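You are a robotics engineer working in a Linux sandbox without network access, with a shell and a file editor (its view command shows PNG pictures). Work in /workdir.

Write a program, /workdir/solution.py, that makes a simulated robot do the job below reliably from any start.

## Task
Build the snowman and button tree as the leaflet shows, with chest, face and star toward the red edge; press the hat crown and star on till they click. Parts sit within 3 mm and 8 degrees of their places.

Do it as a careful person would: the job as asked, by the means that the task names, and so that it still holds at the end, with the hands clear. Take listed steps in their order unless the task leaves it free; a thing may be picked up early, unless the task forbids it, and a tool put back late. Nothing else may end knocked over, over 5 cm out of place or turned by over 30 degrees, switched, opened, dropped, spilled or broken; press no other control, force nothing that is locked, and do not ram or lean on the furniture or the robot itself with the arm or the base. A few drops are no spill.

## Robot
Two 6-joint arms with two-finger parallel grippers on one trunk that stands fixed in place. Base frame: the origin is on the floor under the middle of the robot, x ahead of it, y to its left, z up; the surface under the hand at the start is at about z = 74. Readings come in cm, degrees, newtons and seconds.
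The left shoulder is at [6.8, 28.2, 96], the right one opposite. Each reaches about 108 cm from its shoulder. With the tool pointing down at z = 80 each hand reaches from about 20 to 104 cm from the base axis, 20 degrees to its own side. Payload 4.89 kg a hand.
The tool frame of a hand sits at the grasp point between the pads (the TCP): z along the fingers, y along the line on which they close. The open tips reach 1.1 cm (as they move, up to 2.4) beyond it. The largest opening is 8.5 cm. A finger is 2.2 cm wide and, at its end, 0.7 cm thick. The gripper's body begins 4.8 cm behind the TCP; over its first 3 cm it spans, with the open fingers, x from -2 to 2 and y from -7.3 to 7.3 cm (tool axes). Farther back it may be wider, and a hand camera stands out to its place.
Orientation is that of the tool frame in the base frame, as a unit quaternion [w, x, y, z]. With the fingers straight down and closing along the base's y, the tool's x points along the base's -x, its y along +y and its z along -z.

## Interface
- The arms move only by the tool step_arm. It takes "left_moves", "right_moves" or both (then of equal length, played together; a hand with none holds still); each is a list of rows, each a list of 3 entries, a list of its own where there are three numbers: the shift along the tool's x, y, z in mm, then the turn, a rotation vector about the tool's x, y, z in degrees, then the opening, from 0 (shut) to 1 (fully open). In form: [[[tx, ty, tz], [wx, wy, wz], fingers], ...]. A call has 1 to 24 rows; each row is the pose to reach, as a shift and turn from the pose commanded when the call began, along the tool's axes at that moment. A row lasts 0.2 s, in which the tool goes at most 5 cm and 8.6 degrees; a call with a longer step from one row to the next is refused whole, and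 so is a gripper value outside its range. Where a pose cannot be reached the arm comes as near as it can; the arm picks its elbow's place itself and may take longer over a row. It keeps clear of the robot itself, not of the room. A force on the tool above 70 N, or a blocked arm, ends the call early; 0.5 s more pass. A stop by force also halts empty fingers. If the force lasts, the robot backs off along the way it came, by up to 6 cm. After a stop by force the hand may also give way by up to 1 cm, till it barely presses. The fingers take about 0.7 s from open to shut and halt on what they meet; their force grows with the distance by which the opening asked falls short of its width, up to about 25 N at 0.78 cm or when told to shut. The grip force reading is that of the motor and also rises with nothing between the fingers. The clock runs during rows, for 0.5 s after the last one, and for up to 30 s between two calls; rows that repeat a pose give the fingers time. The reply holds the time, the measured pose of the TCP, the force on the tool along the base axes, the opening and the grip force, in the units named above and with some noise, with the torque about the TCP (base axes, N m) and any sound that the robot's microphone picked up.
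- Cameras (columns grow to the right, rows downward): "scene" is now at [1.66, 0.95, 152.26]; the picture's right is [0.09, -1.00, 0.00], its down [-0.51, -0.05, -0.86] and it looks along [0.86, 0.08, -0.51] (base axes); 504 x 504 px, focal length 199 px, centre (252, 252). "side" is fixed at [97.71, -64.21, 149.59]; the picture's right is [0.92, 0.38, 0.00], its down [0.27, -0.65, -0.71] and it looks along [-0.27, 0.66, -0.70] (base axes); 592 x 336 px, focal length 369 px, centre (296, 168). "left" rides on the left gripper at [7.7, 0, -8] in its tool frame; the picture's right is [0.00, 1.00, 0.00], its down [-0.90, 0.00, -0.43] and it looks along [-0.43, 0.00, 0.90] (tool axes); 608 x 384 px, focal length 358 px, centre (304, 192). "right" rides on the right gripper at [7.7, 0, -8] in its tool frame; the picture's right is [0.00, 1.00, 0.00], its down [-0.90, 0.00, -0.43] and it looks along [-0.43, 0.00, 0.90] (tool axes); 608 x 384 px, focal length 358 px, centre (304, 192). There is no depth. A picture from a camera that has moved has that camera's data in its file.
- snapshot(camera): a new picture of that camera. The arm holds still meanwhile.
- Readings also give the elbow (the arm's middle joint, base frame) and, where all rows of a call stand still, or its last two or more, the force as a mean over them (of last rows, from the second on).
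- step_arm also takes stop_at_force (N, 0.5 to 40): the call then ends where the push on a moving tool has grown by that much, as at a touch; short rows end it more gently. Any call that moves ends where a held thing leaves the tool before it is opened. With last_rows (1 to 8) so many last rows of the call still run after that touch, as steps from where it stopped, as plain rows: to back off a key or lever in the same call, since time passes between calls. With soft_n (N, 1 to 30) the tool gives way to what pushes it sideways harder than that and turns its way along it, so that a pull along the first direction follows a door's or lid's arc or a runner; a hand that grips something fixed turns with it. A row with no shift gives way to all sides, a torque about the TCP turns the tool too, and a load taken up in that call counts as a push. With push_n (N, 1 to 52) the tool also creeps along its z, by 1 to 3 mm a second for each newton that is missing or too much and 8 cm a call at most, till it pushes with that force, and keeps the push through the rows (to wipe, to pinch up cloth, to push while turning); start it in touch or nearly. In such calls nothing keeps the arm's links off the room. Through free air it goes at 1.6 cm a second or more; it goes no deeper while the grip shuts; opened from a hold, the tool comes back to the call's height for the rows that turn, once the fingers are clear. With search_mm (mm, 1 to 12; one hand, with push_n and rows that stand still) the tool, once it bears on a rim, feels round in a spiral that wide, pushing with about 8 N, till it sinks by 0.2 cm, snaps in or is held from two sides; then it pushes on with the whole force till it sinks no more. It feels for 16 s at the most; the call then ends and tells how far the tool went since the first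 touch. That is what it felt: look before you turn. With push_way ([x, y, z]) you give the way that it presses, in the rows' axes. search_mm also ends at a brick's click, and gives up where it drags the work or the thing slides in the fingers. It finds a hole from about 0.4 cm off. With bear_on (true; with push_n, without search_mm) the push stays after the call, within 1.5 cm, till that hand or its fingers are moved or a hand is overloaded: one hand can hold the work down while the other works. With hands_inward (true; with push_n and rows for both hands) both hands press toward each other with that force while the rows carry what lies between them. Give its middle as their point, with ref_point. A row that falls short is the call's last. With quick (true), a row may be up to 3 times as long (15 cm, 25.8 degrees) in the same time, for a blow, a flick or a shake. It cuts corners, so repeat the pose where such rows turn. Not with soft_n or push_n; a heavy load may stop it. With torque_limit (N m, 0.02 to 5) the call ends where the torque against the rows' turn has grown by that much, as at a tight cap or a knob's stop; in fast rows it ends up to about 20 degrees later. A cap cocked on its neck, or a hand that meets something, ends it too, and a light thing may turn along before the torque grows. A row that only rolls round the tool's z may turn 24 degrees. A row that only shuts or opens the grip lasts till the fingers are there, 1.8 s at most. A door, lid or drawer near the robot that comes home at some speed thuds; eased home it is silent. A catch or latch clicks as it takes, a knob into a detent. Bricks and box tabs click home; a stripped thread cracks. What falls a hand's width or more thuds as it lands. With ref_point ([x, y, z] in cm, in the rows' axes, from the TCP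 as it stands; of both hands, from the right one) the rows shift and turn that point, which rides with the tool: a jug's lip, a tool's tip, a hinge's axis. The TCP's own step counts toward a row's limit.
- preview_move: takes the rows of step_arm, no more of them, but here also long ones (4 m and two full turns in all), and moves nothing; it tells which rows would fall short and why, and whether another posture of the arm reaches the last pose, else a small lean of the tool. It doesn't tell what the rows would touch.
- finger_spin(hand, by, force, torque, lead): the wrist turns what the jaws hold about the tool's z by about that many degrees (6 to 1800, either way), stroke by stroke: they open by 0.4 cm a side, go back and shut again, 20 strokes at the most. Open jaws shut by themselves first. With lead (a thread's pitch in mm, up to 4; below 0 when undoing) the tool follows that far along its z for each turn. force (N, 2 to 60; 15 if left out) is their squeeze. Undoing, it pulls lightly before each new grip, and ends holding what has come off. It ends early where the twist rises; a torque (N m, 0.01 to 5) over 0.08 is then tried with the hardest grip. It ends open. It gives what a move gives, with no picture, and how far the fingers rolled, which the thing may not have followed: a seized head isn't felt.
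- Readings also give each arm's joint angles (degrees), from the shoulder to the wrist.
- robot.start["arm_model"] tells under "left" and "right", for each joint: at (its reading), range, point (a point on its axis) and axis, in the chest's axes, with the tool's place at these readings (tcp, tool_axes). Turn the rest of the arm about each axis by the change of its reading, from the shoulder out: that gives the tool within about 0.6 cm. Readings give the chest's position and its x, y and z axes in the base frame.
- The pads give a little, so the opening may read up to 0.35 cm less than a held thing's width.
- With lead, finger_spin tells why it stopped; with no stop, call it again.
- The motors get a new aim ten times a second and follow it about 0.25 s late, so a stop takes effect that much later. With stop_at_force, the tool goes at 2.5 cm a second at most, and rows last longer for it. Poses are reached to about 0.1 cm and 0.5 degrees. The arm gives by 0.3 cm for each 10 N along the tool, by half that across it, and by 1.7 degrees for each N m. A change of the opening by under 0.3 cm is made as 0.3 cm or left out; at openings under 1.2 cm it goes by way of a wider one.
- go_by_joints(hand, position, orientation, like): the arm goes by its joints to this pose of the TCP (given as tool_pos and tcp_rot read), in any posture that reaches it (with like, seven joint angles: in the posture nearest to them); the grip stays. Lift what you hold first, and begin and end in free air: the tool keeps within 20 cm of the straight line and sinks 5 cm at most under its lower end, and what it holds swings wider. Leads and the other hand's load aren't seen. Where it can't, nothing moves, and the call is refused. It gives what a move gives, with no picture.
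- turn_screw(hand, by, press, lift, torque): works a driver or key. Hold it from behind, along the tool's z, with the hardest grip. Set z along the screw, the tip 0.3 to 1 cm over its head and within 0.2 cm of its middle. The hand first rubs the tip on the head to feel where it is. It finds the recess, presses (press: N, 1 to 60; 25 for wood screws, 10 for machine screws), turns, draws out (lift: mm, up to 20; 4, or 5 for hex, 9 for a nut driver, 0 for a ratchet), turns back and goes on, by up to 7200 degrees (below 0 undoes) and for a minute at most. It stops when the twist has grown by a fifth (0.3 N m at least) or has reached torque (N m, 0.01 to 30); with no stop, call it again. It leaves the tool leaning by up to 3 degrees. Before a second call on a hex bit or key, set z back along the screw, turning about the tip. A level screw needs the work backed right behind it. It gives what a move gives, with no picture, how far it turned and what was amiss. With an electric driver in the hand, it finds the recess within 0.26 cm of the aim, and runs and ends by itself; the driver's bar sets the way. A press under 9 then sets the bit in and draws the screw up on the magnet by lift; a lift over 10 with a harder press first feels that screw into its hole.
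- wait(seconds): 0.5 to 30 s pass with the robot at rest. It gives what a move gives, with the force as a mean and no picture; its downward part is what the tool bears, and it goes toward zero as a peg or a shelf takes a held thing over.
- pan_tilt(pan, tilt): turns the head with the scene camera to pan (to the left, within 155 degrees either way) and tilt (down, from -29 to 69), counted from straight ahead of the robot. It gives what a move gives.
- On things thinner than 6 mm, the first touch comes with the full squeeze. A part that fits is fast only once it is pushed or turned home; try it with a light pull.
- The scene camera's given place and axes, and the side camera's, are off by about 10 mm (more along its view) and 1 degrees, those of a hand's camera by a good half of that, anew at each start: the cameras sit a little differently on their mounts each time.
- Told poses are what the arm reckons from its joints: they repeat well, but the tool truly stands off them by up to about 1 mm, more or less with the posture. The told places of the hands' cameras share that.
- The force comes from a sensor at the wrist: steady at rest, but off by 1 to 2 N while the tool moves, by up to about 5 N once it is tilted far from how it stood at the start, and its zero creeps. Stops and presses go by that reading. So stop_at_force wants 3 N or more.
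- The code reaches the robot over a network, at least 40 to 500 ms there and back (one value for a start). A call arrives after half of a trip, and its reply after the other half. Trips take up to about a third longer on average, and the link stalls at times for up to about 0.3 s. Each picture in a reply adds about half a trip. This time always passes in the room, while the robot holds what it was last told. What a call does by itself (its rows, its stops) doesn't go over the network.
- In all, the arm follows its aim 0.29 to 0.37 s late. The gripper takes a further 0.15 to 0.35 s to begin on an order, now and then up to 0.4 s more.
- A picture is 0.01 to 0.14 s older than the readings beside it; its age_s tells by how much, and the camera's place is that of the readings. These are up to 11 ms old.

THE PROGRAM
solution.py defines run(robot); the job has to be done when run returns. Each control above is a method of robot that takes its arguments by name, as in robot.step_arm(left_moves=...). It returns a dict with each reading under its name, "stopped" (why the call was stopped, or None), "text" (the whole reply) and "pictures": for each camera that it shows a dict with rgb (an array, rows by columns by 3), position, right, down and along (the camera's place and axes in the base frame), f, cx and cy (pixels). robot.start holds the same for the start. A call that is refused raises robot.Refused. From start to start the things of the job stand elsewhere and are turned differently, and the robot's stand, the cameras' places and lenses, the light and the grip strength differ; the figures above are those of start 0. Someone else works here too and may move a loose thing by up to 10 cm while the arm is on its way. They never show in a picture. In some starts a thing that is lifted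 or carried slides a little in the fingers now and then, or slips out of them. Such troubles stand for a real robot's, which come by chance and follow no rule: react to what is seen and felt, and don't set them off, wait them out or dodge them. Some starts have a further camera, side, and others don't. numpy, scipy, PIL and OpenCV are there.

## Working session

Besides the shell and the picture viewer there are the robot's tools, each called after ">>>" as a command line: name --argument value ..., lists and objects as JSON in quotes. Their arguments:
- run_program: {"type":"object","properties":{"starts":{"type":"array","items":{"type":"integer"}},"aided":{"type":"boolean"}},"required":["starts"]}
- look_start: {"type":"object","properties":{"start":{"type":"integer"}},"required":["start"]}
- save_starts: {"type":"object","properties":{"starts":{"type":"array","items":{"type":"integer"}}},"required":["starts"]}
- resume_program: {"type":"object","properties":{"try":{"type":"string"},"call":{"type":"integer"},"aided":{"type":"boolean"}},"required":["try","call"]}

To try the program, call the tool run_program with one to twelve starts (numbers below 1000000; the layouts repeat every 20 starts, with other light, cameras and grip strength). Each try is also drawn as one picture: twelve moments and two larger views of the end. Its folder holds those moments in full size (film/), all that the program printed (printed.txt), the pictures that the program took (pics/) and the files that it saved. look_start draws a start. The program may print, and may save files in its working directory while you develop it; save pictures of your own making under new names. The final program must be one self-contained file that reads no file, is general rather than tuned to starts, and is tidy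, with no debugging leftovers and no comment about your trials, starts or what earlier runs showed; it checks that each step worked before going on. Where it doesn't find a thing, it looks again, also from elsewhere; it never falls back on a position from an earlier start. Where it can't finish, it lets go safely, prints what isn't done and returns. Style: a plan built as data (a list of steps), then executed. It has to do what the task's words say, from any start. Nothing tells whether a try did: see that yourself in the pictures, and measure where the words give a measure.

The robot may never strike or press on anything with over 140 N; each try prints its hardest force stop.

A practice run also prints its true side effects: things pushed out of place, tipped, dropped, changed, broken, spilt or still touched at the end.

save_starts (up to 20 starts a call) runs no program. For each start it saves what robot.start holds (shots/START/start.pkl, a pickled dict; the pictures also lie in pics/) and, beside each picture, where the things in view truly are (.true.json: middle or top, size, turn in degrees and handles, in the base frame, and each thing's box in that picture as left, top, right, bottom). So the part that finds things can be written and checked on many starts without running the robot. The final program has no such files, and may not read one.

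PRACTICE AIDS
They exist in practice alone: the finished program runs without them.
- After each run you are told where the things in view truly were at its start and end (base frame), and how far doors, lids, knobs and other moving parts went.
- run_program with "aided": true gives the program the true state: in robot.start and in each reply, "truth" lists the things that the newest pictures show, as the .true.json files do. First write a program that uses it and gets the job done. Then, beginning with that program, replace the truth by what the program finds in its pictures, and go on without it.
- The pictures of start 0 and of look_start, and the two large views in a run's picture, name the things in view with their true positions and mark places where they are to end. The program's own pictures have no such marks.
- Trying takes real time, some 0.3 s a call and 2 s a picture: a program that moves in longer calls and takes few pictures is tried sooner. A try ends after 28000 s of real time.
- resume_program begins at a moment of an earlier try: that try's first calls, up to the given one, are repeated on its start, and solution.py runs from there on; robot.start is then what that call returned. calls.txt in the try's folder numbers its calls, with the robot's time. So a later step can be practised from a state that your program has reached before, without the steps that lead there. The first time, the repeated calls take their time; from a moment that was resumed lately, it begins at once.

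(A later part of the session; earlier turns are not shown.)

```bash
cd /workdir; cat src/d_arm.py src/e_scene.py
```

```text
# ---------------------------------------------------------------- arms

UPPER_ARM, FOREARM, WRIST_SIDE, WRIST_LINK, HAND_LENGTH = 42.5, 39.2, 13.4, 10.0, 24.2
ROW_SHIFT, ROW_TURN, ROWS_A_CALL = 4.5, 8.0, 24
FULL_GAP = 8.5


class Arm:
    """One arm: its kinematics, and its moves as rows for step_arm."""

    def __init__(self, robot, side):
        self.robot, self.side = robot, side
        model = robot.start["arm_model"][side]
        self.base = np.add(robot.start["chest position"], model["point"][0])
        self.sign = model["axis"][0][2]
        self.limits = np.delete(model["range"], 2, axis=0) + [6, -6]
        self.mount = np.eye(4)
        self.gains = None
        self.opening = FULL_GAP
        self.read(robot.start)
        self.aim = self.pose

    def read(self, reply):
        w, x, y, z = reply[self.side + "_tcp_rot"]
        self.pose = shift(*reply[self.side + "_tool_pos"])
        self.pose[:3, :3] = Rotation.from_quat([x, y, z, w]).as_matrix()
        self.gap = reply[self.side + "_finger_gap"]
        self.force = np.array(reply[self.side + "_wrist_force"])

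    def joints(self, pose):
        """The joint angles for tool poses, elbow up; NaN where the arm cannot reach."""
        wrist = pose[..., :3, 3] - HAND_LENGTH * pose[..., :3, 2] - self.base
        span = np.hypot(wrist[..., 0], wrist[..., 1])
        with np.errstate(invalid="ignore"):
            azimuth = np.arctan2(wrist[..., 1], wrist[..., 0]) - np.arcsin(self.sign * WRIST_SIDE / span)
            m = turn(Z, -np.degrees(azimuth)) @ pose @ turn(Y, 180)
            pitch = np.arctan2(m[..., 0, 2], m[..., 2, 2])
            side = np.arcsin(np.clip(m[..., 1, 2], -1, 1))
            roll = np.arctan2(m[..., 1, 0], m[..., 1, 1])
            out = np.sqrt(span ** 2 - WRIST_SIDE ** 2) - WRIST_LINK * np.cos(pitch)
            up = wrist[..., 2] + WRIST_LINK * np.sin(pitch)
            elbow = np.arccos((out ** 2 + up ** 2 - UPPER_ARM ** 2 - FOREARM ** 2) / (2 * UPPER_ARM * FOREARM))
        shoulder = np.arctan2(out, up) - np.arctan2(FOREARM * np.sin(elbow), UPPER_ARM + FOREARM * np.cos(elbow))
        return np.degrees(np.stack([self.sign * azimuth, shoulder, elbow, shoulder + elbow - pitch,
                                    np.pi / 2 + self.sign * side, -self.sign * roll], -1))

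    def links(self, q):
        """The poses of the elbow, the wrist's first and second joints and the tool."""
        elbow = shift(*self.base) @ turn(Z, self.sign * q[..., 0]) @ turn(Y, q[..., 1]) @ shift(z=UPPER_ARM)
        first = elbow @ turn(Y, q[..., 2]) @ shift(z=FOREARM) @ turn(Y, -q[..., 3])
        second = first @ shift(WRIST_LINK, self.sign * WRIST_SIDE) @ turn(X, self.sign * (90 - q[..., 4]))
        return elbow, first, second, second @ turn(Y, 180) @ turn(Z, self.sign * q[..., 5]) @ shift(z=HAND_LENGTH)

    def strain(self, pose):
        """How awkward tool poses are for the arm: 0 at ease, infinite out of reach."""
        q = self.joints(pose)
        within = np.all((q > self.limits[:, 0]) & (q < self.limits[:, 1]), -1)
        within &= (q[..., 2] > 16) & (abs(q[..., 4] - 90) < 68)
        awkward = np.maximum(40 - q[..., 2], 0) / 24 + np.maximum(abs(q[..., 4] - 90) - 45, 0) / 23
        return np.where(within, awkward, np.inf)

    def swing(self, start, end):
        """Tool poses from start to end with every joint turning evenly."""
        a, b = self.joints(start), self.joints(end)
        dense = self.links(a + np.linspace(0, 1, 200)[:, None] * (b - a))[-1]
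        steps = inv(dense[:-1]) @ dense[1:]
        size = np.maximum(norm(steps[:, :3, 3], axis=1) / ROW_SHIFT,
                          np.degrees(Rotation.from_matrix(steps[:, :3, :3]).magnitude()) / ROW_TURN)
        gone = np.r_[0, np.cumsum(size + 1e-9)]
        marks = np.interp(np.linspace(0, gone[-1], int(gone[-1]) + 2)[1:], gone, np.linspace(0, 1, 200))
        return list(self.links(a + marks[:, None] * (b - a))[-1])

    @staticmethod
    def line(start, end, step=ROW_SHIFT):
        """Tool poses along the straight line from start to end."""
        six = six_of(inv(start) @ end)
        count = int(max(norm(six[:3]) / step, norm(six[3:]) / ROW_TURN)) + 1
        return [start @ nudge(six * k / count) for k in range(1, count + 1)]

    def follow(self, poses, **options):
        """Plays tool poses row by row. Gives why the move was stopped, or None."""
        self.heard = ""
        calls = -(-len(poses) // ROWS_A_CALL)
        for chunk in np.array_split(np.array(poses), calls):
            sixes = [six_of(inv(self.aim) @ pose) for pose in chunk]
            rows = [[(10 * six[:3]).tolist(), six[3:].tolist(), self.opening / FULL_GAP] for six in sixes]
            reply = self.robot.step_arm(**{self.side + "_moves": rows}, **options)
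            self.read(reply)
            self.heard += " ".join(line for line in reply["text"].splitlines() if line.startswith("heard"))
            self.aim = chunk[-1]
            distance, angle = apart(self.aim, self.pose)
            if reply["stopped"] or distance > 1.2 or angle > 4:
                self.aim = self.pose
                return reply["stopped"] or "fell short"
        return None

    def slide(self, end, step=ROW_SHIFT, **options):
        return self.follow(self.line(self.aim, end, step) + [end], **options)

    def open_to(self, gap):
        self.opening = float(np.clip(gap, 0, FULL_GAP))
        return self.follow([self.aim])

# ---------------------------------------------------------------- the scene

WORK_AREA = np.array([[30.0, -60.0], [120.0, 60.0]])
CELL, MAP_CORNER, MAP_SIZE = 0.2, np.array([0.0, -90.0]), (750, 900)


def grid(xs, ys, z, yaws):
    x, y, yaw = np.array(list(product(xs, ys, yaws))).T
    return shift(x, y, z) @ turn(Z, yaw)


def moved(shape, pose, colour=None):
    """The solids of a shape in another frame; without a colour they only hide things."""
    planes = inv(pose)
    return [Piece(colour, apply(pose, piece.points), piece.faces @ planes) for piece in shape if piece.faces is not None]


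def middle_of(name, pose):
    return apply(pose, (0, 0, PARTS[name].height / 2))


class Scene:
    """Where things are believed to be, and how they are found in views."""

    def __init__(self, table):
        self.table = table
        self.left_bound = WORK_AREA[1, 1]
        self.poses = {}
        self.built = {}

    def pose(self, name):
        return self.poses["board"] @ self.built[name] if name in self.built else self.poses[name]

    def parts(self):
        return [name for name in PARTS if name in self.built and "board" in self.poses or name in self.poses]

    def ground(self, point):
        """The height of what a loose part rests on there."""
        for name, rise in (("board", BOARD_TOP), ("blue tray", TRAY_FLOOR), ("tan tray", TRAY_FLOOR)):
            if name in self.poses:
                if np.all(abs(apply(inv(self.poses[name]), point)[:2]) < FURNISHINGS[name].bulk[0].max(0)[:2]):
                    return self.table + rise
        return self.table

    def shape(self, name):
        if name == "board":
            return FURNISHINGS[name].shape + [
                piece for part, pose in self.built.items() for piece in moved(PARTS[part].shape, pose)]
        return (PARTS.get(name) or FURNISHINGS[name]).shape

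    def unexplained(self, view, sought):
        """The pixels that show neither the fingers, the leaflet nor a known part other than those sought."""
        covered = np.zeros(view.free.shape, np.uint8)
        for name in self.parts() + ["leaflet"] * ("leaflet" in self.poses):
            if name not in sought:
                for piece in self.shape(name):
                    fill(covered, view.project(apply(self.pose(name), piece.points)), 1)
        return view.free & (covered == 0)

    def find_furnishing(self, name, views):
        """Looks all over the views for the board, a tray or the leaflet, and notes it if it is there."""
        patch, (first, last) = FURNISHINGS[name].patch, FURNISHINGS[name].yaws
        coarse = grid(*[np.arange(*span, 3.0) for span in WORK_AREA.T], self.table, np.arange(first, last, 9))
        if name == "leaflet":
            coarse = coarse[coarse[:, 0, 3] > min((pose[0, 3] for pose in self.poses.values()), default=0) + 8]
        scores, rated = scan(views, patch, coarse, 1.8), []
        for _ in range(3):
            rough = coarse[np.argmax(scores)]
            scores[norm(coarse[:, :2, 3] - rough[:2, 3], axis=1) < 5] = -1
            fine = rough @ grid(np.arange(-3, 3.1, 0.6), np.arange(-3, 3.1, 0.6), 0, np.arange(-10, 11, 2))
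            contrast = scan(views, patch, fine, 0.8)
            for flip in (0, 180) if name == "board" else (0,):
                found = fit(views, self.shape(name), fine[np.argmax(contrast)] @ turn(Z, flip), [2, 2, 0, 0, 0, 5],
                            reaches=(14, 10, 7, 5, 4), slack=4)
                rated.append((contrast.max() * found.support, found))
        rating, best = max(rated, key=lambda item: item[0])
        DEBUG and print('   ', name, [(round(r, 2), round(f.support, 2), f.points) for r, f in rated[:3]])
        if rating > 0.06 and best.support > 0.5:
            self.poses[name] = best.pose

    def resting_poses(self, name, point):
        part = PARTS[name]
        spot = shift(point[0], point[1], self.ground(point))
        poses = []
        for rest in part.rests:
            period = part.period if rest is UPRIGHT else 360
            poses += [spot @ turn(Z, yaw) @ rest for yaw in range(0, max(period, 1), 10)]
        return poses

    def settle(self, name, views, pose):
        """Fits a loose part that rests on the ground."""
        part = PARTS[name]
        rocks = 3 if tilt_of(pose) > 20 else 0
        play = [1, 1, 0.03, rocks, rocks, 8 if part.period or rocks else 0]
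        for reaches in ((7, 5), (3, 2)):
            lowest = min(apply(pose, piece.points)[:, 2].min() for piece in part.shape)
            pose = shift(z=self.ground(middle_of(name, pose)) - lowest) @ pose
            found = fit(views, part.shape, pose, play, shift(*middle_of(name, pose)), reaches)
            pose = found.pose
        return found

    def face_front(self, name, views, pose):
        return pose @ turn(Z, 180) if name == "chest" and not shows_front(views, PARTS[name].shape, pose) else pose

    def sight(self, name, view, point, radius, free):
        """The part as one view shows it near a point: how sure that is, and its pose."""
        score, pose = match(view, PARTS[name].shape, self.resting_poses(name, point), radius, free)
        if score < 0.12:
            return 0.0, pose
        found = self.settle(name, [view], pose)
        return found.support * found.points / (found.points + 4) * min(1, 0.6 + score), found.pose

    def find_parts(self, names, views):
        """Looks all over the views for these parts, and notes those that are clearly there."""
        sightings = []
        for view in views:
            free = self.unexplained(view, names)
            for name in names:
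                core = PARTS[name].shape[0]
                for point in blobs(view, core.colour, max(np.ptp(core.points[:, 0]) / 2, 1.3), free, self.table + 1.3, 5):
                    if np.all((point[:2] > WORK_AREA[0]) & (point[:2] < WORK_AREA[1])):
                        sure, pose = self.sight(name, view, point, 1.5, free)
                        sightings.append((name, sure, pose, middle_of(name, pose), view))
        rated = []
        for name, sure, pose, centre, _ in sightings:
            alike = [(other, view) for its, other, _, at, view in sightings if its == name and norm(at - centre) < 0.8]
            rated.append((sure + 0.3 * sum(max(other - 0.6, 0) for other, _ in alike), name, sure, pose, centre))
        found = {}
        for rating, name, sure, pose, centre in sorted(rated, key=lambda item: -item[0]):
            if sure > 0.62 and name not in found and all(norm(centre - other) > 1.8 for other in found.values()):
                found[name] = centre
                self.poses[name] = self.face_front(name, views, pose)
        for name in set(names) & set(self.poses) - set(found):
            if any(norm(middle_of(name, self.poses[name]) - centre) < 1.8 for centre in found.values()):
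                del self.poses[name]
        return found

    def track(self, name, views):
        """Follows a furnishing that has hardly moved. Tells whether it is there; None if out of sight."""
        if name not in self.poses:
            return False
        found = fit(views, self.shape(name), self.poses[name], [1, 1, 0, 0, 0, 3], reaches=(10, 6, 4, 3, 2), slack=2)
        DEBUG and print('   track', name, round(found.support, 2), found.points, six_of(inv(self.poses[name]) @ found.pose)[[0, 1, 5]].round(2))
        if found.points < 60:
            return None
        if found.support > 0.65:
            self.poses[name] = found.pose
        return found.support > 0.65

    def terrain(self, margin, without=None):
        """A map of how high things stand, each widened by the margin."""
        blocks = [(apply(pose, block), FURNISHINGS[name].margin + margin)
                  for name, pose in self.poses.items() if name in FURNISHINGS for block in FURNISHINGS[name].bulk]
        blocks += [(apply(self.pose(name), piece.points), 0.2 + margin)
                   for name in self.parts() if name != without for piece in PARTS[name].shape]
        heights = np.full(MAP_SIZE[::-1], self.table, np.float32)
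        for points, wider in sorted(blocks, key=lambda block: block[0][:, 2].max()):
            corners = cv2.convexHull(((points[:, :2] - MAP_CORNER) / CELL).round().astype(np.int32))
            cv2.fillConvexPoly(heights, corners, float(points[:, 2].max()))
            cv2.polylines(heights, [corners], True, float(points[:, 2].max()), int(2 * wider / CELL + 0.5))
        heights[int((self.left_bound - MAP_CORNER[1]) / CELL):] = 300
        return heights
```

```bash
cd /workdir; cat src/f_plan.py
```

```text
# ---------------------------------------------------------------- planning

TRAVEL_LEVEL = 23.0
LINK_SKIN = 6.5 * np.array([(0, 0, -1)] + [(r * np.cos(a), r * np.sin(a), z) for r, z in ((1, 0), (0.7, -0.7))
                                           for a in np.arange(8) * np.pi / 4])
Pick = namedtuple("Pick", "cost arm grip opening tool")
Place = namedtuple("Place", "cost part tool short")


def parking(arm):
    return shift(32, -32 * arm.sign, arm.base[2] + 12) @ facing(0, 0)


def raised(pose, level):
    return shift(z=np.maximum(level - pose[..., 2, 3], 0)) @ pose


def height_under(heights, points):
    column, row = np.clip((points[:, :2] - MAP_CORNER) / CELL + 0.5, 0, np.subtract(MAP_SIZE, 1)).astype(int).T
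    return heights[row, column]


def room(arm, heights, tool, gap, load=np.zeros((0, 3))):
    """How far a hand at this pose could sink before it, its arm or its load touches something."""
    joints = arm.joints(tool)
    if np.isnan(joints).any():
        return -np.inf
    elbow, first, second, _ = (link[:3, 3] for link in arm.links(joints))
    centres = [first + (elbow - first) * part for part in (0, 0.2, 0.4)]
    centres += [second + (first - second) * part for part in (0, 0.5)] + [second + 6 * tool[:3, 2]]
    points = np.vstack([apply(tool, hand_points(round(gap, 1))), apply(tool, load), *(c + LINK_SKIN for c in centres)])
    idle = parking(arm)[:3, 3] * [1, -1, 1] - [2, 0, 7]
    if np.any((norm(points[:, :2] - idle[:2], axis=1) < 13) & (points[:, 2] > idle[2])):
        return -np.inf
    return (points[:, 2] - height_under(heights, points)).min()


def effort(arm, tools, level, start):
    """The cost of going from one tool pose to others, by way of the travel level."""
    turning = np.nan_to_num(abs(arm.joints(tools) - arm.joints(start)), nan=90).max(-1) / 200
    across = np.maximum(tools[..., 1, 3] * arm.sign - 10, 0) / 15
    return arm.strain(tools) + arm.strain(raised(tools, level)) + turning + across


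def plan_picks(scene, arms, name, pose, spoilt=()):
    """The ways to take a part lying at this pose, cheapest first; grips near spoilt ones cost more."""
    grips, level = PARTS[name].grips, scene.table + TRAVEL_LEVEL
    tools = pose @ np.array([grip.tool for grip in grips])
    floor = scene.ground(middle_of(name, pose))
    wide, tight = scene.terrain(0.5, name), scene.terrain(0, name)
    picks = []
    for arm in arms:
        for grip, tool, cost in zip(grips, tools, effort(arm, tools, level, arm.aim)):
            if np.isfinite(cost) and abs(tool[2, 1]) < 0.15 and tool[2, 2] < -0.45:
                tool = level_jaws(tool, middle_of(name, pose))
                lift = floor + 0.12 - apply(tool, hand_points(round(grip.width, 1)))[:, 2].min()
                if lift > 0.3:
                    continue
                tool = shift(z=max(lift, 0)) @ tool
                cost += grip.cost + sum(2 for other in spoilt if apart(other, tool)[1] < 25)
                for heights, spare, extra in ((wide, 1.6, 0), (tight, 1.6, 0.8), (tight, 0.8, 1.5)):
                    if min(room(arm, heights, tool, gap) for gap in (grip.width + spare, grip.width)) > 0.05:
                        picks.append(Pick(cost + extra, arm, grip, grip.width + spare, tool))
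                        break
    return sorted(picks, key=lambda pick: pick.cost)


def level_jaws(tool, pivot):
    """The tool turned about the pivot until its jaws close horizontally."""
    axis = np.cross(tool[:3, 1], (0, 0, 1))
    angle = -np.degrees(np.arcsin(tool[2, 1]))
    return shift(*pivot) @ nudge(np.r_[0, 0, 0, axis / norm(axis) * angle]) @ shift(*-pivot) @ tool


def plan_place(scene, heights, arm, start, grip, goals, may_fall):
    """The cheapest way to bring a gripped part to one of its goal poses, or None.

    A part on a rod may be let go short of its place, where the hand can follow no deeper.
    """
    tools, best = goals @ grip.tool, None
    costs = effort(arm, tools, scene.table + TRAVEL_LEVEL, start) + np.where(tools[:, 2, 2] < -0.4, 0, np.inf)
    for k in np.argsort(costs):
        if not np.isfinite(costs[k]) or best and costs[k] > best.cost - 0.5 * best.short:
            break
        short = max(0.05 - min(room(arm, heights, tools[k], grip.width + spare) for spare in (0, 1.2)), 0)
        if short <= may_fall and (best is None or costs[k] + 0.5 * short < best.cost):
            best = Place(costs[k] + 0.5 * short, goals[k], shift(z=short) @ tools[k], short)
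    return best


def plan_transfer(scene, name, picks, goals, may_fall):
    """The cheapest pick from which the part can be placed, or None."""
    heights, best = scene.terrain(0, name), None
    for pick in picks:
        if best and pick.cost > best[0]:
            break
        place = plan_place(scene, heights, pick.arm, pick.tool, pick.grip, goals, may_fall)
        if place and (best is None or pick.cost + place.cost < best[0]):
            best = (pick.cost + place.cost, pick)


def free_spots(scene, name, near):
    """Clear, level places on the trays and the table to put a part down, the handiest first."""
    heights = scene.terrain(0.3, name)
    around = np.vstack([lathe([(r, 0) for r in np.arange(0, 4.6, 0.5)], 24)])
    seen = [scene.poses[other][:2, 3] for other in ("blue tray", "tan tray", "board") if other in scene.poses]
    low, high = np.min(seen, 0) - 9, np.max(seen, 0) + 9
    spots = [np.array([x, y, 0]) for x in np.arange(low[0], high[0], 1.5) for y in np.arange(low[1], high[1], 1.5)]
    rated = []
    for spot in spots:
        spot[2] = scene.ground(spot)
        if spot[2] < scene.table + 1 and np.all(abs(height_under(heights, around + spot) - spot[2]) < 0.1):
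            cluttered = np.mean(height_under(heights, 2.5 * around + spot) > spot[2] + 1)
            on_table = spot[2] == scene.table
            rated.append((abs(spot[0] - 58) / 20 + norm(spot[:2] - near[:2]) / 40 + 8 * cluttered + on_table, spot))
    chosen = []
    for _, spot in sorted(rated, key=lambda item: item[0]):
        if len(chosen) < 3 and all(norm(spot - other) > 7 for other in chosen):
            chosen.append(spot)
    return chosen


def plan_staging(scene, arms, name, picks, goals, may_fall):
    """Where and how to put a part down so that a new grip can place it: a pick and the resting pose."""
    second_best = None
    for spot in free_spots(scene, name, scene.poses[name][:3, 3]):
        options = []
        for rest, yaw in product(PARTS[name].rests, range(0, 360, 30)):
            stage = shift(*spot) @ turn(Z, yaw) @ rest
            pick = plan_transfer(scene, name, picks[:40], stage[None], 0.3)
            if pick:
                options.append((pick.cost + effort(pick.arm, stage @ pick.grip.tool, spot[2], pick.tool), pick, stage))
        for _, pick, stage in sorted(options, key=lambda option: option[0]):
            second_best = second_best or (pick, stage)
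            if plan_transfer(scene, name, plan_picks(scene, arms, name, stage), goals, may_fall):
                return pick, stage
    return second_best


def plan_view(scene, arm, target, distance, heading, lean, level=0.0, load=np.zeros((0, 3))):
    """A free tool pose from which the camera looks at the target, as near as may be to the one asked for."""
    heights = scene.terrain(1.0)
    farther, turned, leaned = np.array(list(product((0, -4, 5, 11), range(-180, 180, 15), range(-48, 25, 8)))).T
    tools = facing(heading + turned, np.clip(lean + leaned, -20, 45))
    eyes = tools @ CAMERA
    tools[:, :3, 3] = target - (distance + farther)[:, None] * eyes[:, :3, 2] - eyes[:, :3, 3]
    costs = abs(farther) / 6 + abs(turned) / 90 + abs(leaned) / 25 + 0.5 * arm.strain(tools)
    costs += 0.3 * arm.strain(raised(tools, scene.table + TRAVEL_LEVEL)) + np.where(tools[:, 2, 3] < level, np.inf, 0)
    for k in np.argsort(costs):
        if np.isfinite(costs[k]) and room(arm, heights, tools[k], arm.opening, load) > 1.5:
            return tools[k]
    return None


def plan_path(scene, arm, goal, gap, load):
    """Tool poses to the goal: straight if it is near, else up, across and down. None if there is no way."""
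    distance, angle = apart(arm.aim, goal)
    if distance < 9 and angle < 30:
        heights, path = scene.terrain(0.3), arm.line(arm.aim, goal, 2.0)
        if all(room(arm, heights, pose, gap, load) > 0.5 for pose in path):
            return path + [goal]
    heights = scene.terrain(1.5)
    for rise in (0, 4, 8, 14):
        ends = []
        for pose in (arm.aim, goal):
            higher = raised(pose, scene.table + TRAVEL_LEVEL + rise - np.arange(40))
            ends.append(next((up for up, cost in zip(higher, arm.strain(higher)) if np.isfinite(cost)), pose))
        if np.isnan(arm.joints(np.array(ends))).any():
            continue
        swing = arm.swing(*ends)
        least = min(1.0, *(room(arm, heights, end, gap, load) for end in ends)) if rise == 14 else 1.0
        if all(room(arm, heights, pose, gap, load) >= least for pose in swing):
            up = arm.line(arm.aim, ends[0]) + [ends[0]] if apart(arm.aim, ends[0])[0] > 0.3 else []
            down = [ends[1]] + arm.line(ends[1], goal) if apart(goal, ends[1])[0] > 0.3 else []
            return up + swing + down + [goal]
    return None
```

```bash
cd /workdir; cat src/g_job.py dbg.py dev.py mont.py
```

```text
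# ---------------------------------------------------------------- the job

Step = namedtuple("Step", "part post clicks", defaults=[False])
PLAN = [
    Step("trunk", "short rod"), Step("gift", "square peg"),
    Step("snowball", "long rod"), Step("chest", "long rod"),
    Step("scarf", "long rod"), Step("head", "long rod"),
    Step("hat brim", "long rod"), Step("hat band", "long rod"), Step("hat crown", "long rod", clicks=True),
    Step("widest green button", "short rod"), Step("widest teal button", "short rod"),
    Step("large green button", "short rod"), Step("large teal button", "short rod"),
    Step("medium green button", "short rod"), Step("medium teal button", "short rod"),
    Step("small green button", "short rod"), Step("small teal button", "short rod"),
    Step("star", "short rod", clicks=True),
]
TABLE_HEIGHT = 74.0
# Where the hands look to get an overview: x, and y toward the hand's own side.
OVERVIEW = [(53, 27), (73, 25), (90, 20), (66, 0)]
CLOSER_LOOKS = [(48, 12), (50, 38), (68, 40), (68, 14), (86, 8), (86, 38), (100, 20)]
# Views of the board that show how a camera sits on its hand: heading toward the own side, lean, distance.
CALIBRATION_VIEWS = [(0, -12, 34), (70, 20, 29), (110, -5, 33), (150, 35, 29)]


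class Setback(Exception):
    """Something went wrong that another try may put right."""


def seat_of(step):
    """Where a part belongs, in the board's frame."""
    below = [other for other in PLAN[:PLAN.index(step)] if other.post == step.post]
    post = POSTS[step.post]
    return shift(post.x, post.y, BOARD_TOP + sum(PARTS[other.part].height for other in below))


def may_fall(step):
    return 0.0 if step.clicks else 0.4 if step.post == "square peg" else 3.0


def heading_of(tool):
    return yaw_of(tool @ turn(Z, 90)) - 90


class Builder:
    def __init__(self, robot):
        self.robot = robot
        self.arms = [Arm(robot, "right"), Arm(robot, "left")]
        self.scene = Scene(TABLE_HEIGHT)
        self.held, self.grip = None, None
        self.spoilt = []

    # ------------------------------------------------------------ moving and looking

    def load(self):
        """Points on the held part, in the tool frame."""
        if not self.held:
            return np.zeros((0, 3))
        return apply(inv(self.grip.tool), np.vstack([piece.points for piece in PARTS[self.held].shape]))

    def check(self, stopped):
        """Raises a setback if the held part is gone or the move was stopped."""
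        DEBUG and stopped and print('   stopped:', stopped, self.arm.pose[:3, 3], self.arm.force, self.arm.gap)
        if self.held and self.arm.gap < min(0.5 * self.grip.width, 1.0):
            name, self.held = self.held, None
            raise Setback(f"the {name} slipped out of the fingers")
        if stopped:
            raise Setback(f"the {self.arm.side} arm stopped: {stopped}")

    def use(self, arm):
        if arm is not self.arm:
            self.travel(parking(self.arm))
            self.arm = arm

    def travel(self, goal):
        gap = self.grip.width if self.held else self.arm.opening
        path = plan_path(self.scene, self.arm, goal, gap, self.load())
        if path is None:
            raise Setback(f"the {self.arm.side} arm has no free way")
        self.check(self.arm.follow(path))

    def rise(self, height):
        self.check(self.arm.slide(shift(z=height) @ self.arm.aim))

    def snap(self, tag=""):
        view = View(self.robot.snapshot(camera=self.arm.side)["pictures"][self.arm.side], self.arm)
        DEBUG and DEBUG.snap(tag, view, self)
        return view

    def look_at(self, target, distance, heading, lean, level=0.0, tag=""):
        """A list with one view of the target, empty if the hand can get none."""
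        if not self.held:
            self.arm.opening = FULL_GAP
        tool = plan_view(self.scene, self.arm, np.array(target, float), distance, heading, lean, level, self.load())
        if tool is None:
            return []
        self.travel(tool)
        return [self.snap(tag)]

    def look_over(self, spots, distance, heading, lean):
        """Views of spots of the table on the side of the hand in use."""
        side, table = -self.arm.sign, self.scene.table
        level = 0 if "leaflet" in self.scene.poses else table + 30
        return [view for x, y in spots
                for view in self.look_at((x, y * side, table), distance, heading * side, lean, level, "survey")]

    # ------------------------------------------------------------ finding things

    def get_ready(self):
        """Finds the board, the trays and the leaflet, measures the cameras' mounts, then finds the parts."""
        scene, views = self.scene, []
        for self.arm in self.arms:
            self.rise(max(scene.table + 32 - self.arm.aim[2, 3], 0.5))
        for arm in self.arms:
            self.use(arm)
            views += self.look_over(OVERVIEW[:4 if arm.sign > 0 else 2], 42, 0, 15)
        views += self.look_over(OVERVIEW[3:], 42, 0, 15)
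        for name in FURNISHINGS:
            scene.find_furnishing(name, views)
        for arm in self.arms[::-1]:
            if len(scene.poses) < len(FURNISHINGS):
                self.use(arm)
                views += self.look_over(CLOSER_LOOKS[:5], 42, 90, 20)
                for name in [name for name in FURNISHINGS if name not in scene.poses]:
                    scene.find_furnishing(name, views)
        if "board" not in scene.poses:
            raise Setback("the board is nowhere to be seen")
        scene.left_bound = max(pose[1, 3] for name, pose in scene.poses.items() if name != "leaflet") + 36
        boards = [self.calibrate(arm, views) for arm in sorted(self.arms, key=lambda arm: arm is not self.arm)]
        scene.table = np.mean([pose[2, 3] for pose in boards])
        scene.poses["board"] = boards[-1]
        for name, pose in scene.poses.items():
            pose[2, 3] = scene.table
            scene.track(name, views)
        scene.find_parts(list(PARTS), views)

    def calibrate(self, arm, earlier):
        """Fits the camera's mount to views of the board from several sides. Gives the board's pose."""
        self.use(arm)
        scene = self.scene
        for attempt in range(3):
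            views = [view for view in earlier if view.arm is arm and attempt == 0]
            for heading, lean, distance in CALIBRATION_VIEWS:
                views += self.look_at(apply(scene.poses["board"], (0, 0, 5)), distance,
                                      -arm.sign * (heading - 25 * attempt), lean, scene.table + 21, "board")
            found = fit(views, scene.shape("board"), scene.poses["board"], [2, 2, 0.1, 0, 0, 5],
                        reaches=(16, 12, 8, 6, 4, 3, 2, 2), mount_play=[0.7, 0.7, 1.2, 0.7, 0.7, 0.7])
            DEBUG and print('   mount', arm.side, six_of(arm.mount).round(2), round(found.support, 2), found.points, found.pose[:3, 3].round(2), yaw_of(found.pose).round(1))
            if found.support > 0.82:
                for view in earlier:
                    view.uncover()
                return found.pose
            arm.mount = np.eye(4)
            scene.find_furnishing("board", views[-2:])
        raise Setback(f"the {arm.side} camera does not agree with itself about the board")

    def search(self, name, near):
        """Looks for a part near a point first, then all over the table, and renews what else shows."""
        scene = self.scene
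        sides = sorted(self.arms, key=lambda arm: near[1] * arm.sign - 8 * (arm is self.arm))
        rounds = [(sides[0], [(near[0], -near[1] * sides[0].sign)], 38, 120, 25)]
        rounds += [(arm, OVERVIEW, 42, 0, 15) for arm in sides]
        rounds += [(arm, [spot], 32, 100, 20) for arm in sides for spot in CLOSER_LOOKS]
        for arm, *how in rounds:
            self.use(arm)
            views = self.look_over(*how)
            for other in FURNISHINGS:
                if views and other != "leaflet" and scene.track(other, views) is False:
                    scene.find_furnishing(other, views)
            if name in scene.find_parts([part for part in PARTS if part not in scene.built], views):
                return
        raise Setback(f"the {name} is nowhere to be seen")

    def inspect(self, name, heading):
        """Measures a loose part from close by. Tells whether it lay where it was believed to be."""
        scene = self.scene
        centre = middle_of(name, scene.poses[name])
        for turned, lean in ((0, 33), (60, 12)):
            for view in self.look_at(centre, 19, heading + turned, lean, tag="look " + name):
                sure, pose = scene.sight(name, view, centre, 2.5, view.free)
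                DEBUG and print('   sight', name, round(sure, 2), pose[:3, 3].round(2), yaw_of(pose).round(1), tilt_of(pose).round(1), (middle_of(name, pose) - centre).round(2))
                if sure > 0.7:
                    scene.poses[name] = scene.face_front(name, [view], pose)
                    return norm(middle_of(name, pose) - centre) < 1.2
        return False

    # ------------------------------------------------------------ taking and putting

    def goals(self, step):
        yaws = np.arange(0, 360, PARTS[step.part].period or 10)
        return self.scene.poses["board"] @ seat_of(step) @ turn(Z, yaws)

    def choose(self, step):
        """How to take the part, and where to put it down first if that grip cannot place it."""
        scene, name = self.scene, step.part
        picks = plan_picks(scene, self.arms, name, scene.poses[name], self.spoilt)
        picks = sorted((pick._replace(cost=pick.cost + 0.4 * (pick.arm is not self.arm)) for pick in picks),
                       key=lambda pick: pick.cost)
        pick = plan_transfer(scene, name, picks, self.goals(step), may_fall(step))
        choice = (pick, None) if pick else plan_staging(scene, self.arms, name, picks, self.goals(step), may_fall(step))
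        if choice is None:
            raise Setback(f"no grip reaches the {name}")
        return choice

    def fetch(self, step):
        """Ends with the part in a grip that can place it."""
        scene, name = self.scene, step.part
        for _ in range(6):
            if name not in scene.poses:
                self.search(name, self.arm.pose[:3, 3])
            pick, _ = self.choose(step)
            self.use(pick.arm)
            if not self.inspect(name, heading_of(pick.tool) + 180 * (pick.tool[2, 0] < 0)):
                self.search(name, scene.poses[name][:3, 3])
                continue
            pick, stage = self.choose(step)
            if pick.arm is not self.arm:
                self.use(pick.arm)
                continue
            self.take(name, pick)
            if stage is None:
                return
            self.put_down(stage[None])
        raise Setback(f"the {name} could not be taken")

    def take(self, name, pick):
        arm, scene = self.arm, self.scene
        DEBUG and print('   take', name, arm.side, 'cost', round(pick.cost, 1), 'heading', heading_of(pick.tool).round(), 'lean', np.degrees(np.arcsin(pick.tool[2, 0])).round(), pick.grip.width, pick.opening)
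        arm.opening = pick.opening
        self.travel(shift(z=PARTS[name].height + 1.2) @ pick.tool)
        self.spoilt.append(pick.tool)
        if arm.slide(pick.tool, 0.5, stop_at_force=6):
            short = arm.pose[2, 3] - pick.tool[2, 3]
            self.rise(0.2 if short < 0.2 else 6)
            if short >= 0.2:
                del scene.poses[name]
                raise Setback(f"the fingers met something on their way to the {name}")
        arm.open_to(0)
        if abs(arm.gap - pick.grip.width) > 0.3:
            width = arm.gap
            arm.open_to(pick.opening)
            self.rise(6)
            del scene.poses[name]
            raise Setback(f"the fingers shut to {width:.1f} cm instead of on the {name}")
        in_hand = inv(arm.pose) @ scene.poses.pop(name)
        in_hand[1, 3] -= apply(in_hand, apply(pick.grip.tool, (0, 0, 0)))[1]
        self.held, self.grip = name, Grip(inv(in_hand), pick.grip.width, 0)
        DEBUG and print('   gap', arm.gap, arm.force)
        DEBUG and self.snap("grip " + name)

    def let_go(self, pose):
        """Opens the fingers and lifts them clear; the part is then believed to be at this pose."""
        name, self.held = self.held, None
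        self.check(self.arm.open_to(self.grip.width + 1.2))
        self.scene.poses[name] = pose
        self.rise(PARTS[name].height + 1.5)

    def put_down(self, stages):
        """Sets the held part down in one of these resting poses."""
        scene, arm = self.scene, self.arm
        place = plan_place(scene, scene.terrain(0), arm, arm.aim, self.grip, stages, 1.0)
        if place is None:
            raise Setback(f"there is no place to put the {self.held} down")
        DEBUG and print('   put down', place.part[:3, 3].round(1), yaw_of(place.part).round(), tilt_of(place.part).round(), place.short)
        self.travel(shift(z=3) @ place.tool)
        arm.slide(shift(z=0.03) @ place.tool, 0.4, stop_at_force=4)
        self.check(None)
        self.let_go(place.part)

    def measure_grip(self, view):
        """Finds how the held part sits in the fingers."""
        name = self.held
        believed = view.tool @ inv(self.grip.tool)
        frame = shift(*middle_of(name, believed)) @ turn(Z, heading_of(view.tool))
        found = fit([view], PARTS[name].shape, believed, [0.3, 0.1, 0.03, 0, 0, 4 * bool(PARTS[name].period)], frame, (10, 6, 4, 3), 2)
        loose = fit([view], PARTS[name].shape, believed, [0.5, 0.1, 0.5, 0, 5, 4 * bool(PARTS[name].period)], frame, (14, 10, 6, 4, 3), 2)
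        DEBUG and print('   in hand', name, *[(round(f.support, 2), f.points, six_of(inv(frame) @ f.pose @ inv(believed) @ frame).round(2)) for f in (found, loose)])
        if found.support > 0.6:
            self.grip = self.grip._replace(tool=inv(found.pose) @ view.tool)
        covered = np.zeros(view.free.shape, np.uint8)
        for piece in PARTS[name].shape:
            fill(covered, view.project(apply(view.tool @ inv(self.grip.tool), piece.points)), 1)
        view.free &= cv2.dilate(covered, np.ones((11, 11), np.uint8)) == 0

    def aim_at(self, step):
        """Measures the held part and the board from beside the post, and plans the way down."""
        scene, arm = self.scene, self.arm

        def plan():
            place = plan_place(scene, scene.terrain(0), arm, arm.aim, self.grip, self.goals(step), may_fall(step))
            if place is None:
                raise Setback(f"the {step.part} cannot be placed in this grip")
            return place

        tool = plan().tool
        heading = heading_of(tool) + 180 * (tool[2, 0] < 0)
        beside = raised(shift(*apply(turn(Z, heading), (5, 0, 0))) @ tool, scene.table + TRAVEL_LEVEL)
        self.travel(beside if np.isfinite(arm.strain(beside)) else raised(tool, scene.table + TRAVEL_LEVEL))
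        view = self.snap("hover " + step.part)
        self.measure_grip(view)
        for attempt in range(4):
            if scene.track("board", [view]):
                return plan()
            if attempt:
                scene.find_furnishing("board", [view])
            for view in self.look_at(apply(scene.poses["board"], (0, 0, 6)), 32 + 4 * attempt, heading + 40 * attempt, 20,
                                     scene.table + TRAVEL_LEVEL, "reboard"):
                self.measure_grip(view)
        raise Setback("the board is not where it was")

    def fit_on(self, step):
        """Lowers the held part over its post, presses it home if it clicks, and lets go."""
        arm, scene = self.arm, self.scene
        place = self.aim_at(step)
        depth = scene.table + POSTS[step.post].top - place.part[2, 3] - place.short
        DEBUG and print('   place', step.part, 'heading', heading_of(place.tool).round(), 'lean', np.degrees(np.arcsin(place.tool[2, 0])).round(), 'short', round(place.short, 2), 'cost', round(place.cost, 1))
        self.travel(shift(z=depth + 1.4) @ place.tool)
        stopped = arm.slide(shift(z=0.05) @ place.tool, 0.5, stop_at_force=5)
        self.check(None)
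        left = arm.pose[2, 3] - place.tool[2, 3]
        DEBUG and print('   down', stopped, 'left', round(left, 2), 'depth', round(depth, 2), arm.force, arm.heard)
        if stopped and left > max(min(depth - 0.7, 3 - place.short), 0.3):
            DEBUG and self.snap("stuck " + step.part)
            self.rise(depth + 1.4 - left)
            raise Setback(f"the {step.part} stuck {left:.1f} cm above its place")
        if step.clicks:
            self.press(step, place)
        self.let_go(place.part)
        scene.built[step.part] = inv(scene.poses["board"]) @ scene.poses.pop(step.part)

    def press(self, step, place):
        arm = self.arm
        for force in (14, 24, 34):
            if "snap" in arm.heard or "click" in arm.heard:
                break
            stopped = arm.slide(shift(z=-force / 30 - 0.3) @ place.tool, 0.15, stop_at_force=force)
            DEBUG and print('   press', force, stopped, round(arm.pose[2, 3] - place.tool[2, 3], 2), arm.force, arm.heard)
        arm.slide(shift(z=0.05) @ place.tool)

    def verify(self, step):
        """Looks whether the part sits in its place."""
        scene, name = self.scene, step.part
        heading = heading_of(self.arm.aim) + 180 * (self.arm.aim[2, 0] < 0)
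        for turned in (0, 70):
            for view in self.look_at(middle_of(name, scene.pose(name)), 25, heading + turned, 5, scene.table + 21, "after " + name):
                scene.track("board", [view])
                seat = scene.pose(name)
                found = fit([view], PARTS[name].shape, seat, [0.15, 0.15, 0.5, 0, 0, 8 * bool(PARTS[name].period)], None, (8, 5, 3, 2), 1.6)
                DEBUG and print('   verify', name, round(found.support, 2), found.points, six_of(inv(seat) @ found.pose).round(2))
                if found.support > 0.55:
                    return

    def build(self, step):
        self.spoilt = []
        for _ in range(8):
            try:
                if not self.held:
                    self.fetch(step)
                self.fit_on(step)
                self.verify(step)
                return
            except Setback as setback:
                print(f"{step.part}: {setback}")
        raise Setback(f"the {step.part} is not in its place")

    def finish(self):
        self.travel(parking(self.arm))


def run(robot):
    builder = Builder(robot)
    try:
        builder.get_ready()
        for step in PLAN:
            DEBUG and print(step.part, DEBUG.t)
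            builder.build(step)
        print("The snowman and the tree are built.")
    except Setback as setback:
        print("Not finished:", setback)
    builder.finish()

import pickle, time
class _Debug:
    t=0
    def __init__(s): s.log=[]
    def snap(s,tag,view,b):
        s.log.append(dict(tag=tag,pic=s.pic,side=view.arm.side,gap=view.gap,mount=view.arm.mount.copy(),gains=view.arm.gains,poses={k:v.copy() for k,v in b.scene.poses.items()},built=dict(b.scene.built),table=b.scene.table,held=b.held,grip=b.grip and tuple(b.grip),t=s.t,call=s.calls))
DEBUG=_Debug()
class _Robot:
    def __init__(s,r): s._r=r;s.start=r.start;s.Refused=r.Refused;DEBUG.calls=0
    def __getattr__(s,n):
        def f(**k):
            rep=getattr(s._r,n)(**k);DEBUG.calls+=1
            if 't' in rep: DEBUG.t=rep['t']
            if n=='snapshot':
                p=dict(rep['pictures'][k['camera']]);p['png']=cv2.imencode('.png',p.pop('rgb'))[1];DEBUG.pic=p
            for l in rep['text'].splitlines():
                if l.startswith('heard'): print('   ',l,'t',DEBUG.t,'call',DEBUG.calls)
            return rep
        return f
_run=run
def run(robot):
    import sys,builtins
    f=open('dbg.txt','w');op=builtins.print
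    def pr(*a,**k):
        op(*[str(x).replace('np.float64','').replace('array','') for x in a],file=f,flush=True)
        if not str(a[0]).startswith(' ') and (len(a)==1 or not isinstance(a[1],float)): op(*a,f'(t {DEBUG.t} call {DEBUG.calls})')
    globals()['print']=pr
    np.set_printoptions(precision=2,suppress=True,linewidth=200)
    try: _run(_Robot(robot))
    finally: pickle.dump(DEBUG.log,open('views.pkl','wb'))
import glob,pickle,time,sys
exec(''.join(open(f).read() for f in sorted(glob.glob('/workdir/src/*.py'))))
from mont import mont
DEBUG=None;BOARD=FURNISHINGS["board"].shape
np.set_printoptions(precision=2,suppress=True,linewidth=170)
class FR: pass
fr=FR();fr.start=pickle.load(open('/workdir/shots/0/start.pkl','rb'))
def draw(view,items,crop=None,s=1,mask=True):
    im=np.clip(view.rgb[...,::-1]*125,0,255).astype(np.uint8)
    if mask: im[(cv2.morphologyEx(view.free.astype(np.uint8),cv2.MORPH_GRADIENT,np.ones((2,2),np.uint8))>0)]=(255,0,255)
    x,y,w,h=crop or (0,0,608,384)
    im=cv2.warpAffine(im,np.array([[s,0,-x*s+(s-1)/2],[0,s,-y*s+(s-1)/2]],float),(int(w*s),int(h*s)),flags=cv2.INTER_CUBIC)
    for shape,pose in items:
        for c,p,n in outline(view,shape,pose):
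            for u in view.project(apply(pose,p)):
                cv2.circle(im,(int(((u[0]-x+.5)*s-.5)*8),int(((u[1]-y+.5)*s-.5)*8)),6,(0,255,255),-1,cv2.LINE_AA,3)
    return im
def around(view,p,cm,px=300):
    u=view.project(np.array(p,float));r=int(cm*view.scale_at(p));return dict(crop=(int(u[0])-r,int(u[1])-r,2*r,2*r),s=px/2/r)
def calibrated(f):
    L,T=pickle.load(open(f,'rb'));b=T['snow board'];B=shift(*b['centre'][:2],74)@turn(Z,b['yaw']);out=[]
    for side in('right','left'):
        a=Arm(fr,side);V=[(t,View(p,a)) for t,s,p in L if s==side];P=B
        for k in range(2):
            F=fit([v for t,v in V if t in('survey','board')],BOARD,P,[2,2,.3,0,0,5],reaches=(16,12,8,6,4,3,2) if k==0 else (3,2,2),mount_play=[.7,.7,1.2,.7,.7,.7]);P=F.pose
        for t,v in V: v.uncover()
        print(side,six_of(inv(B)@P)[[0,1,2,5]],six_of(a.mount),round(F.support,2));out+=V
    return out,T
import sys,cv2,numpy as np
def mont(files,cols,scale=1,out='v/m.png',labels=None):
    ims=[cv2.imread(f) if isinstance(f,str) else f for f in files]
    h=max(i.shape[0] for i in ims);w=max(i.shape[1] for i in ims)
    rows=(len(ims)+cols-1)//cols
    M=np.zeros((rows*h,cols*w,3),np.uint8)
    for k,i in enumerate(ims):
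        i=i.copy()
        if labels: cv2.putText(i,str(labels[k]),(3,14),0,0.5,(0,255,255),1)
        M[k//cols*h:k//cols*h+i.shape[0],k%cols*w:k%cols*w+i.shape[1]]=i
    if scale!=1: M=cv2.resize(M,None,fx=scale,fy=scale,interpolation=cv2.INTER_CUBIC if scale>1 else cv2.INTER_AREA)
    cv2.imwrite(out,M)
if __name__=='__main__':
    mont(sys.argv[4:],int(sys.argv[2]),float(sys.argv[3]),sys.argv[1],[f.split('/')[-1] for f in sys.argv[4:]])
```

>>> run_program --starts '[200,203]'

```text
start 200: the program ran to its end; ended at 146 s after 61 calls; force stops 0; side effects: none; picture: runs/009_start200/film.png
truly, at the start (base frame, cm): snow board middle [82.3, -0.4, 82.6], turned -176.0 degrees; large snowball middle [74.5, 29.8, 76.7], turned -90.0 degrees; snowman chest middle [83.7, 29.8, 76.3], turned -90.0 degrees; scarf ring middle [65.3, 38.3, 75.0], turned -90.0 degrees; snowman head middle [64.6, 21.3, 76.0], turned -90.0 degrees; hat brim middle [74.5, 21.3, 74.9], turned -90.0 degrees; hat band middle [85.3, 37.7, 74.9], turned -47.0 degrees; tree trunk middle [74.5, -15.7, 75.6], turned -90.0 degrees; widest green tree button middle [74.5, -24.2, 75.0], turned -90.0 degrees; widest teal tree button middle [65.3, -15.7, 75.0], turned -90.0 degrees; large green tree button middle [84.2, -28.1, 75.0], turned -119.0 degrees; large teal tree button middle [65.3, -32.7, 75.0], turned -90.0 degrees; medium green tree button middle [90.9, -18.1, 74.5], turned -116.0 degrees; medium teal tree button middle [74.5, -32.7, 75.0], turned -90.0 degrees; small green tree button middle [65.3, -24.2, 75.0], turned -90.0 degrees; small teal tree button middle [85.9, 18.5, 75.0], turned 20.0 degrees
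truly, at the end (base frame, cm): snow board middle [82.3, -0.4, 82.6], turned -176.0 degrees; large snowball middle [74.5, 29.8, 76.7], turned -90.0 degrees; snowman chest middle [83.7, 29.8, 76.3], turned -90.0 degrees; scarf ring middle [65.3, 38.3, 75.0], turned -90.0 degrees; snowman head middle [64.6, 21.3, 76.0], turned -90.0 degrees; hat brim middle [74.5, 21.3, 74.9], turned -90.0 degrees; hat band middle [85.3, 37.7, 74.9], turned -47.0 degrees; tree trunk middle [76.8, -2.0, 77.1], turned -87.0 degrees; widest green tree button middle [74.5, -24.2, 75.0], turned -90.0 degrees; widest teal tree button middle [65.3, -15.7, 75.0], turned -90.0 degrees; large green tree button middle [84.2, -28.1, 75.0], turned -119.0 degrees; large teal tree button middle [65.3, -32.7, 75.0], turned -90.0 degrees; medium green tree button middle [90.9, -18.1, 74.5], turned -116.0 degrees; medium teal tree button middle [74.5, -32.7, 75.0], turned -90.0 degrees; small green tree button middle [65.3, -24.2, 75.0], turned -90.0 degrees; small teal tree button middle [85.9, 18.5, 75.0], turned 20.0 degrees
gift: the fingers shut to 0.0 cm instead of on the gift (t 132.2 call 58)
gift: no grip reaches the gift (t 137.4 call 60)
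gift: no grip reaches the gift (t 137.4 call 60)
gift: no grip reaches the gift (t 137.4 call 60)
gift: no grip reaches the gift (t 137.4 call 60)
gift: no grip reaches the gift (t 137.4 call 60)
gift: no grip reaches the gift (t 137.4 call 60)
gift: no grip reaches the gift (t 137.4 call 60)
Not finished: the gift is not in its place (t 137.4 call 60)

start 203: the program ran to its end; ended at 127 s after 65 calls; force stops 0; side effects: none; picture: runs/009_start203/film.png
truly, at the start (base frame, cm): snow board middle [73.9, 2.5, 82.6], turned 133.0 degrees; large snowball middle [74.2, 31.0, 76.7], turned -90.0 degrees; snowman chest middle [83.4, 31.0, 76.3], turned -90.0 degrees; scarf ring middle [65.0, 39.5, 75.0], turned -90.0 degrees; snowman head middle [64.3, 22.5, 76.0], turned -90.0 degrees; hat brim middle [74.1, 22.5, 74.9], turned -90.0 degrees; hat band middle [83.4, 39.5, 74.9], turned -90.0 degrees; tree trunk middle [73.2, -18.8, 75.6], turned -98.0 degrees; widest green tree button middle [72.0, -27.2, 75.0], turned -98.0 degrees; widest teal tree button middle [64.0, -17.6, 75.0], turned -98.0 degrees; large green tree button middle [102.7, -22.3, 74.5], turned -46.0 degrees; large teal tree button middle [61.8, -34.4, 75.0], turned -98.0 degrees; medium green tree button middle [94.7, -9.1, 74.5], turned 176.0 degrees; medium teal tree button middle [70.9, -35.7, 75.0], turned -98.0 degrees; small green tree button middle [62.9, -26.0, 75.0], turned -98.0 degrees; small teal tree button middle [88.8, 14.8, 74.5], turned 113.0 degrees
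truly, at the end (base frame, cm): snow board middle [73.9, 2.5, 82.6], turned 133.0 degrees; large snowball middle [74.2, 31.0, 76.7], turned -90.0 degrees; snowman chest middle [83.4, 31.0, 76.3], turned -90.0 degrees; scarf ring middle [65.0, 39.5, 75.0], turned -90.0 degrees; snowman head middle [64.3, 22.5, 76.0], turned -90.0 degrees; hat brim middle [74.1, 22.5, 74.9], turned -90.0 degrees; hat band middle [83.4, 39.5, 74.9], turned -90.0 degrees; tree trunk middle [73.2, -18.8, 75.6], turned -98.0 degrees; widest green tree button middle [72.0, -27.2, 75.0], turned -98.0 degrees; widest teal tree button middle [64.0, -17.6, 75.0], turned -98.0 degrees; large green tree button middle [102.7, -22.3, 74.5], turned -46.0 degrees; large teal tree button middle [61.8, -34.4, 75.0], turned -98.0 degrees; medium green tree button middle [94.7, -9.1, 74.5], turned 176.0 degrees; medium teal tree button middle [70.9, -35.7, 75.0], turned -98.0 degrees; small green tree button middle [62.9, -26.0, 75.0], turned -98.0 degrees; small teal tree button middle [88.8, 14.8, 74.5], turned 113.0 degrees
Not finished: the right camera does not agree with itself about the board (t 120.9 call 64)
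```

```bash
cd /workdir; cat runs/009_start200/dbg.txt; echo; cat runs/009_start203/dbg.txt; ls runs/009_start200 runs/009_start200/pics | head -50
```

```text
    board [((0.16), (0.52), 1277), ((0.26), (0.83), 1265), ((0.08), (0.49), 1434)]
    blue tray [((0.69), (0.98), 247), ((0.2), (0.48), 360), ((0.12), (0.46), 244)]
    tan tray [((0.39), (0.9), 379), ((0.14), (0.6), 364), ((0.14), (0.63), 298)]
    leaflet [((0.05), (0.6), 135), ((0.08), (0.97), 22), ((0.05), (0.62), 112)]
   mount left [ 0.33  0.48 -0.23 -0.15 -0.46  0.1 ] 0.99 1864 [82.29 -0.47 73.85] -175.9
   mount right [ 0.55  0.07  1.02 -0.27 -0.29 -0.5 ] 0.97 2325 [82.26 -0.42 73.95] -175.9
   track board 0.99 1262 [-0.01 -0.   -0.02]
   track blue tray 0.92 239 [ 0.6  -0.13 -0.11]
   track tan tray 0.94 389 [0.6  0.64 0.29]
   track leaflet 0.9 20 [0.9  0.43 0.08]
trunk 67.9
   sight trunk 0.91 [ 74.48 -15.74  74.4 ] 0.0 0.0 [ 0.07 -0.    0.  ]
   take trunk right cost 0.1 heading -130.0 lean 33.0 2.2 3.8000000000000003
   gap 2.2 [0.1 1.4 0.7]
   in hand trunk ((0.96), 47, ([ 0.08,  0.02, -0.  ,  0.  ,  0.  , -0.  ])) ((0.98), 46, ([ 0.09,  0.03,  0.1 ,  0.  , -3.18, -0.  ]))
   track board 1.0 355 [ 0.    0.05 -0.04]
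   place trunk heading -126.0 lean 33.0 short 0 cost 0.1
   down None left 0.08 depth 12.4 [-0.2  1.3  0.8] 
   track board 0.98 354 [-0.01 -0.04  0.2 ]
   verify trunk 0.96 33 [-0.05 -0.    0.03  0.    0.    0.  ]
gift 111.8
   sight gift 0.88 [74.45 38.22 74.41] 0.1 0.0 [-0.04 -0.04  0.01]
   take gift left cost 0.1 heading 0.0 lean 33.0 2.6 4.2
gift: the fingers shut to 0.0 cm instead of on the gift
   track board 0.0 0 [0. 0. 0.]
   track blue tray 1.0 90 [ 0.02 -0.02 -0.11]
   track tan tray 0.0 0 [-0.  0.  0.]
gift: no grip reaches the gift
gift: no grip reaches the gift
gift: no grip reaches the gift
gift: no grip reaches the gift
gift: no grip reaches the gift
gift: no grip reaches the gift
gift: no grip reaches the gift
Not finished: the gift is not in its place

    board [((0.12), (0.53), 1552), ((0.09), (0.39), 1584), ((0.02), (0.25), 1557)]
    blue tray [((0.55), (0.88), 232), ((0.19), (0.52), 330), ((0.16), (0.54), 292)]
    tan tray [((0.04), (0.6), 357), ((0.03), (0.53), 167), ((0.01), (0.28), 286)]
    leaflet [((0.02), (0.41), 48), ((0.01), (0.44), 68), ((0.01), (0.4), 31)]
    tan tray [((0.04), (0.58), 385), ((0.03), (0.55), 236), ((0.01), (0.38), 365)]
    leaflet [((0.09), (0.74), 73), ((0.04), (0.61), 49), ((0.03), (0.6), 91)]
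    tan tray [((0.02), (0.5), 267), ((0.02), (0.58), 666), ((0.02), (0.45), 394)]
   mount right [ 0.25 -0.11 -0.15  0.21 -0.1  -0.26] 0.65 3015 [73.9   2.62 73.91] 132.9
    board [((0.03), (0.39), 147), ((0.03), (0.41), 147), ((0.03), (0.38), 139)]
   mount right [ 0.23 -0.14 -0.16  0.17 -0.06 -0.29] 0.66 1428 [73.9   2.61 73.92] 132.9
    board [((0.03), (0.42), 247), ((0.03), (0.45), 191), ((0.03), (0.42), 247)]
   mount right [ 0.25 -0.1  -0.19  0.22 -0.14 -0.22] 0.67 1452 [73.9   2.61 73.93] 132.9
    board [((0.04), (0.48), 152), ((0.05), (0.58), 104), ((0.04), (0.49), 139)]
Not finished: the right camera does not agree with itself about the board
runs/009_start200:
calls.txt
dbg.txt
film
film.png
pics
printed.txt
solution.py
views.pkl

runs/009_start200/pics:
000_left.json
000_left.png
000_right.json
000_right.png
000_scene.json
000_scene.png
000_side.json
000_side.png
006_right.json
006_right.png
008_right.json
008_right.png
011_right.json
011_right.png
013_right.json
013_right.png
017_left.json
017_left.png
019_left.json
019_left.png
022_left.json
022_left.png
025_left.json
025_left.png
027_left.json
027_left.png
030_left.json
030_left.png
032_left.json
032_left.png
037_right.json
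037_right.png
040_right.json
040_right.png
042_right.json
042_right.png
045_right.json
045_right.png
048_right.json
```

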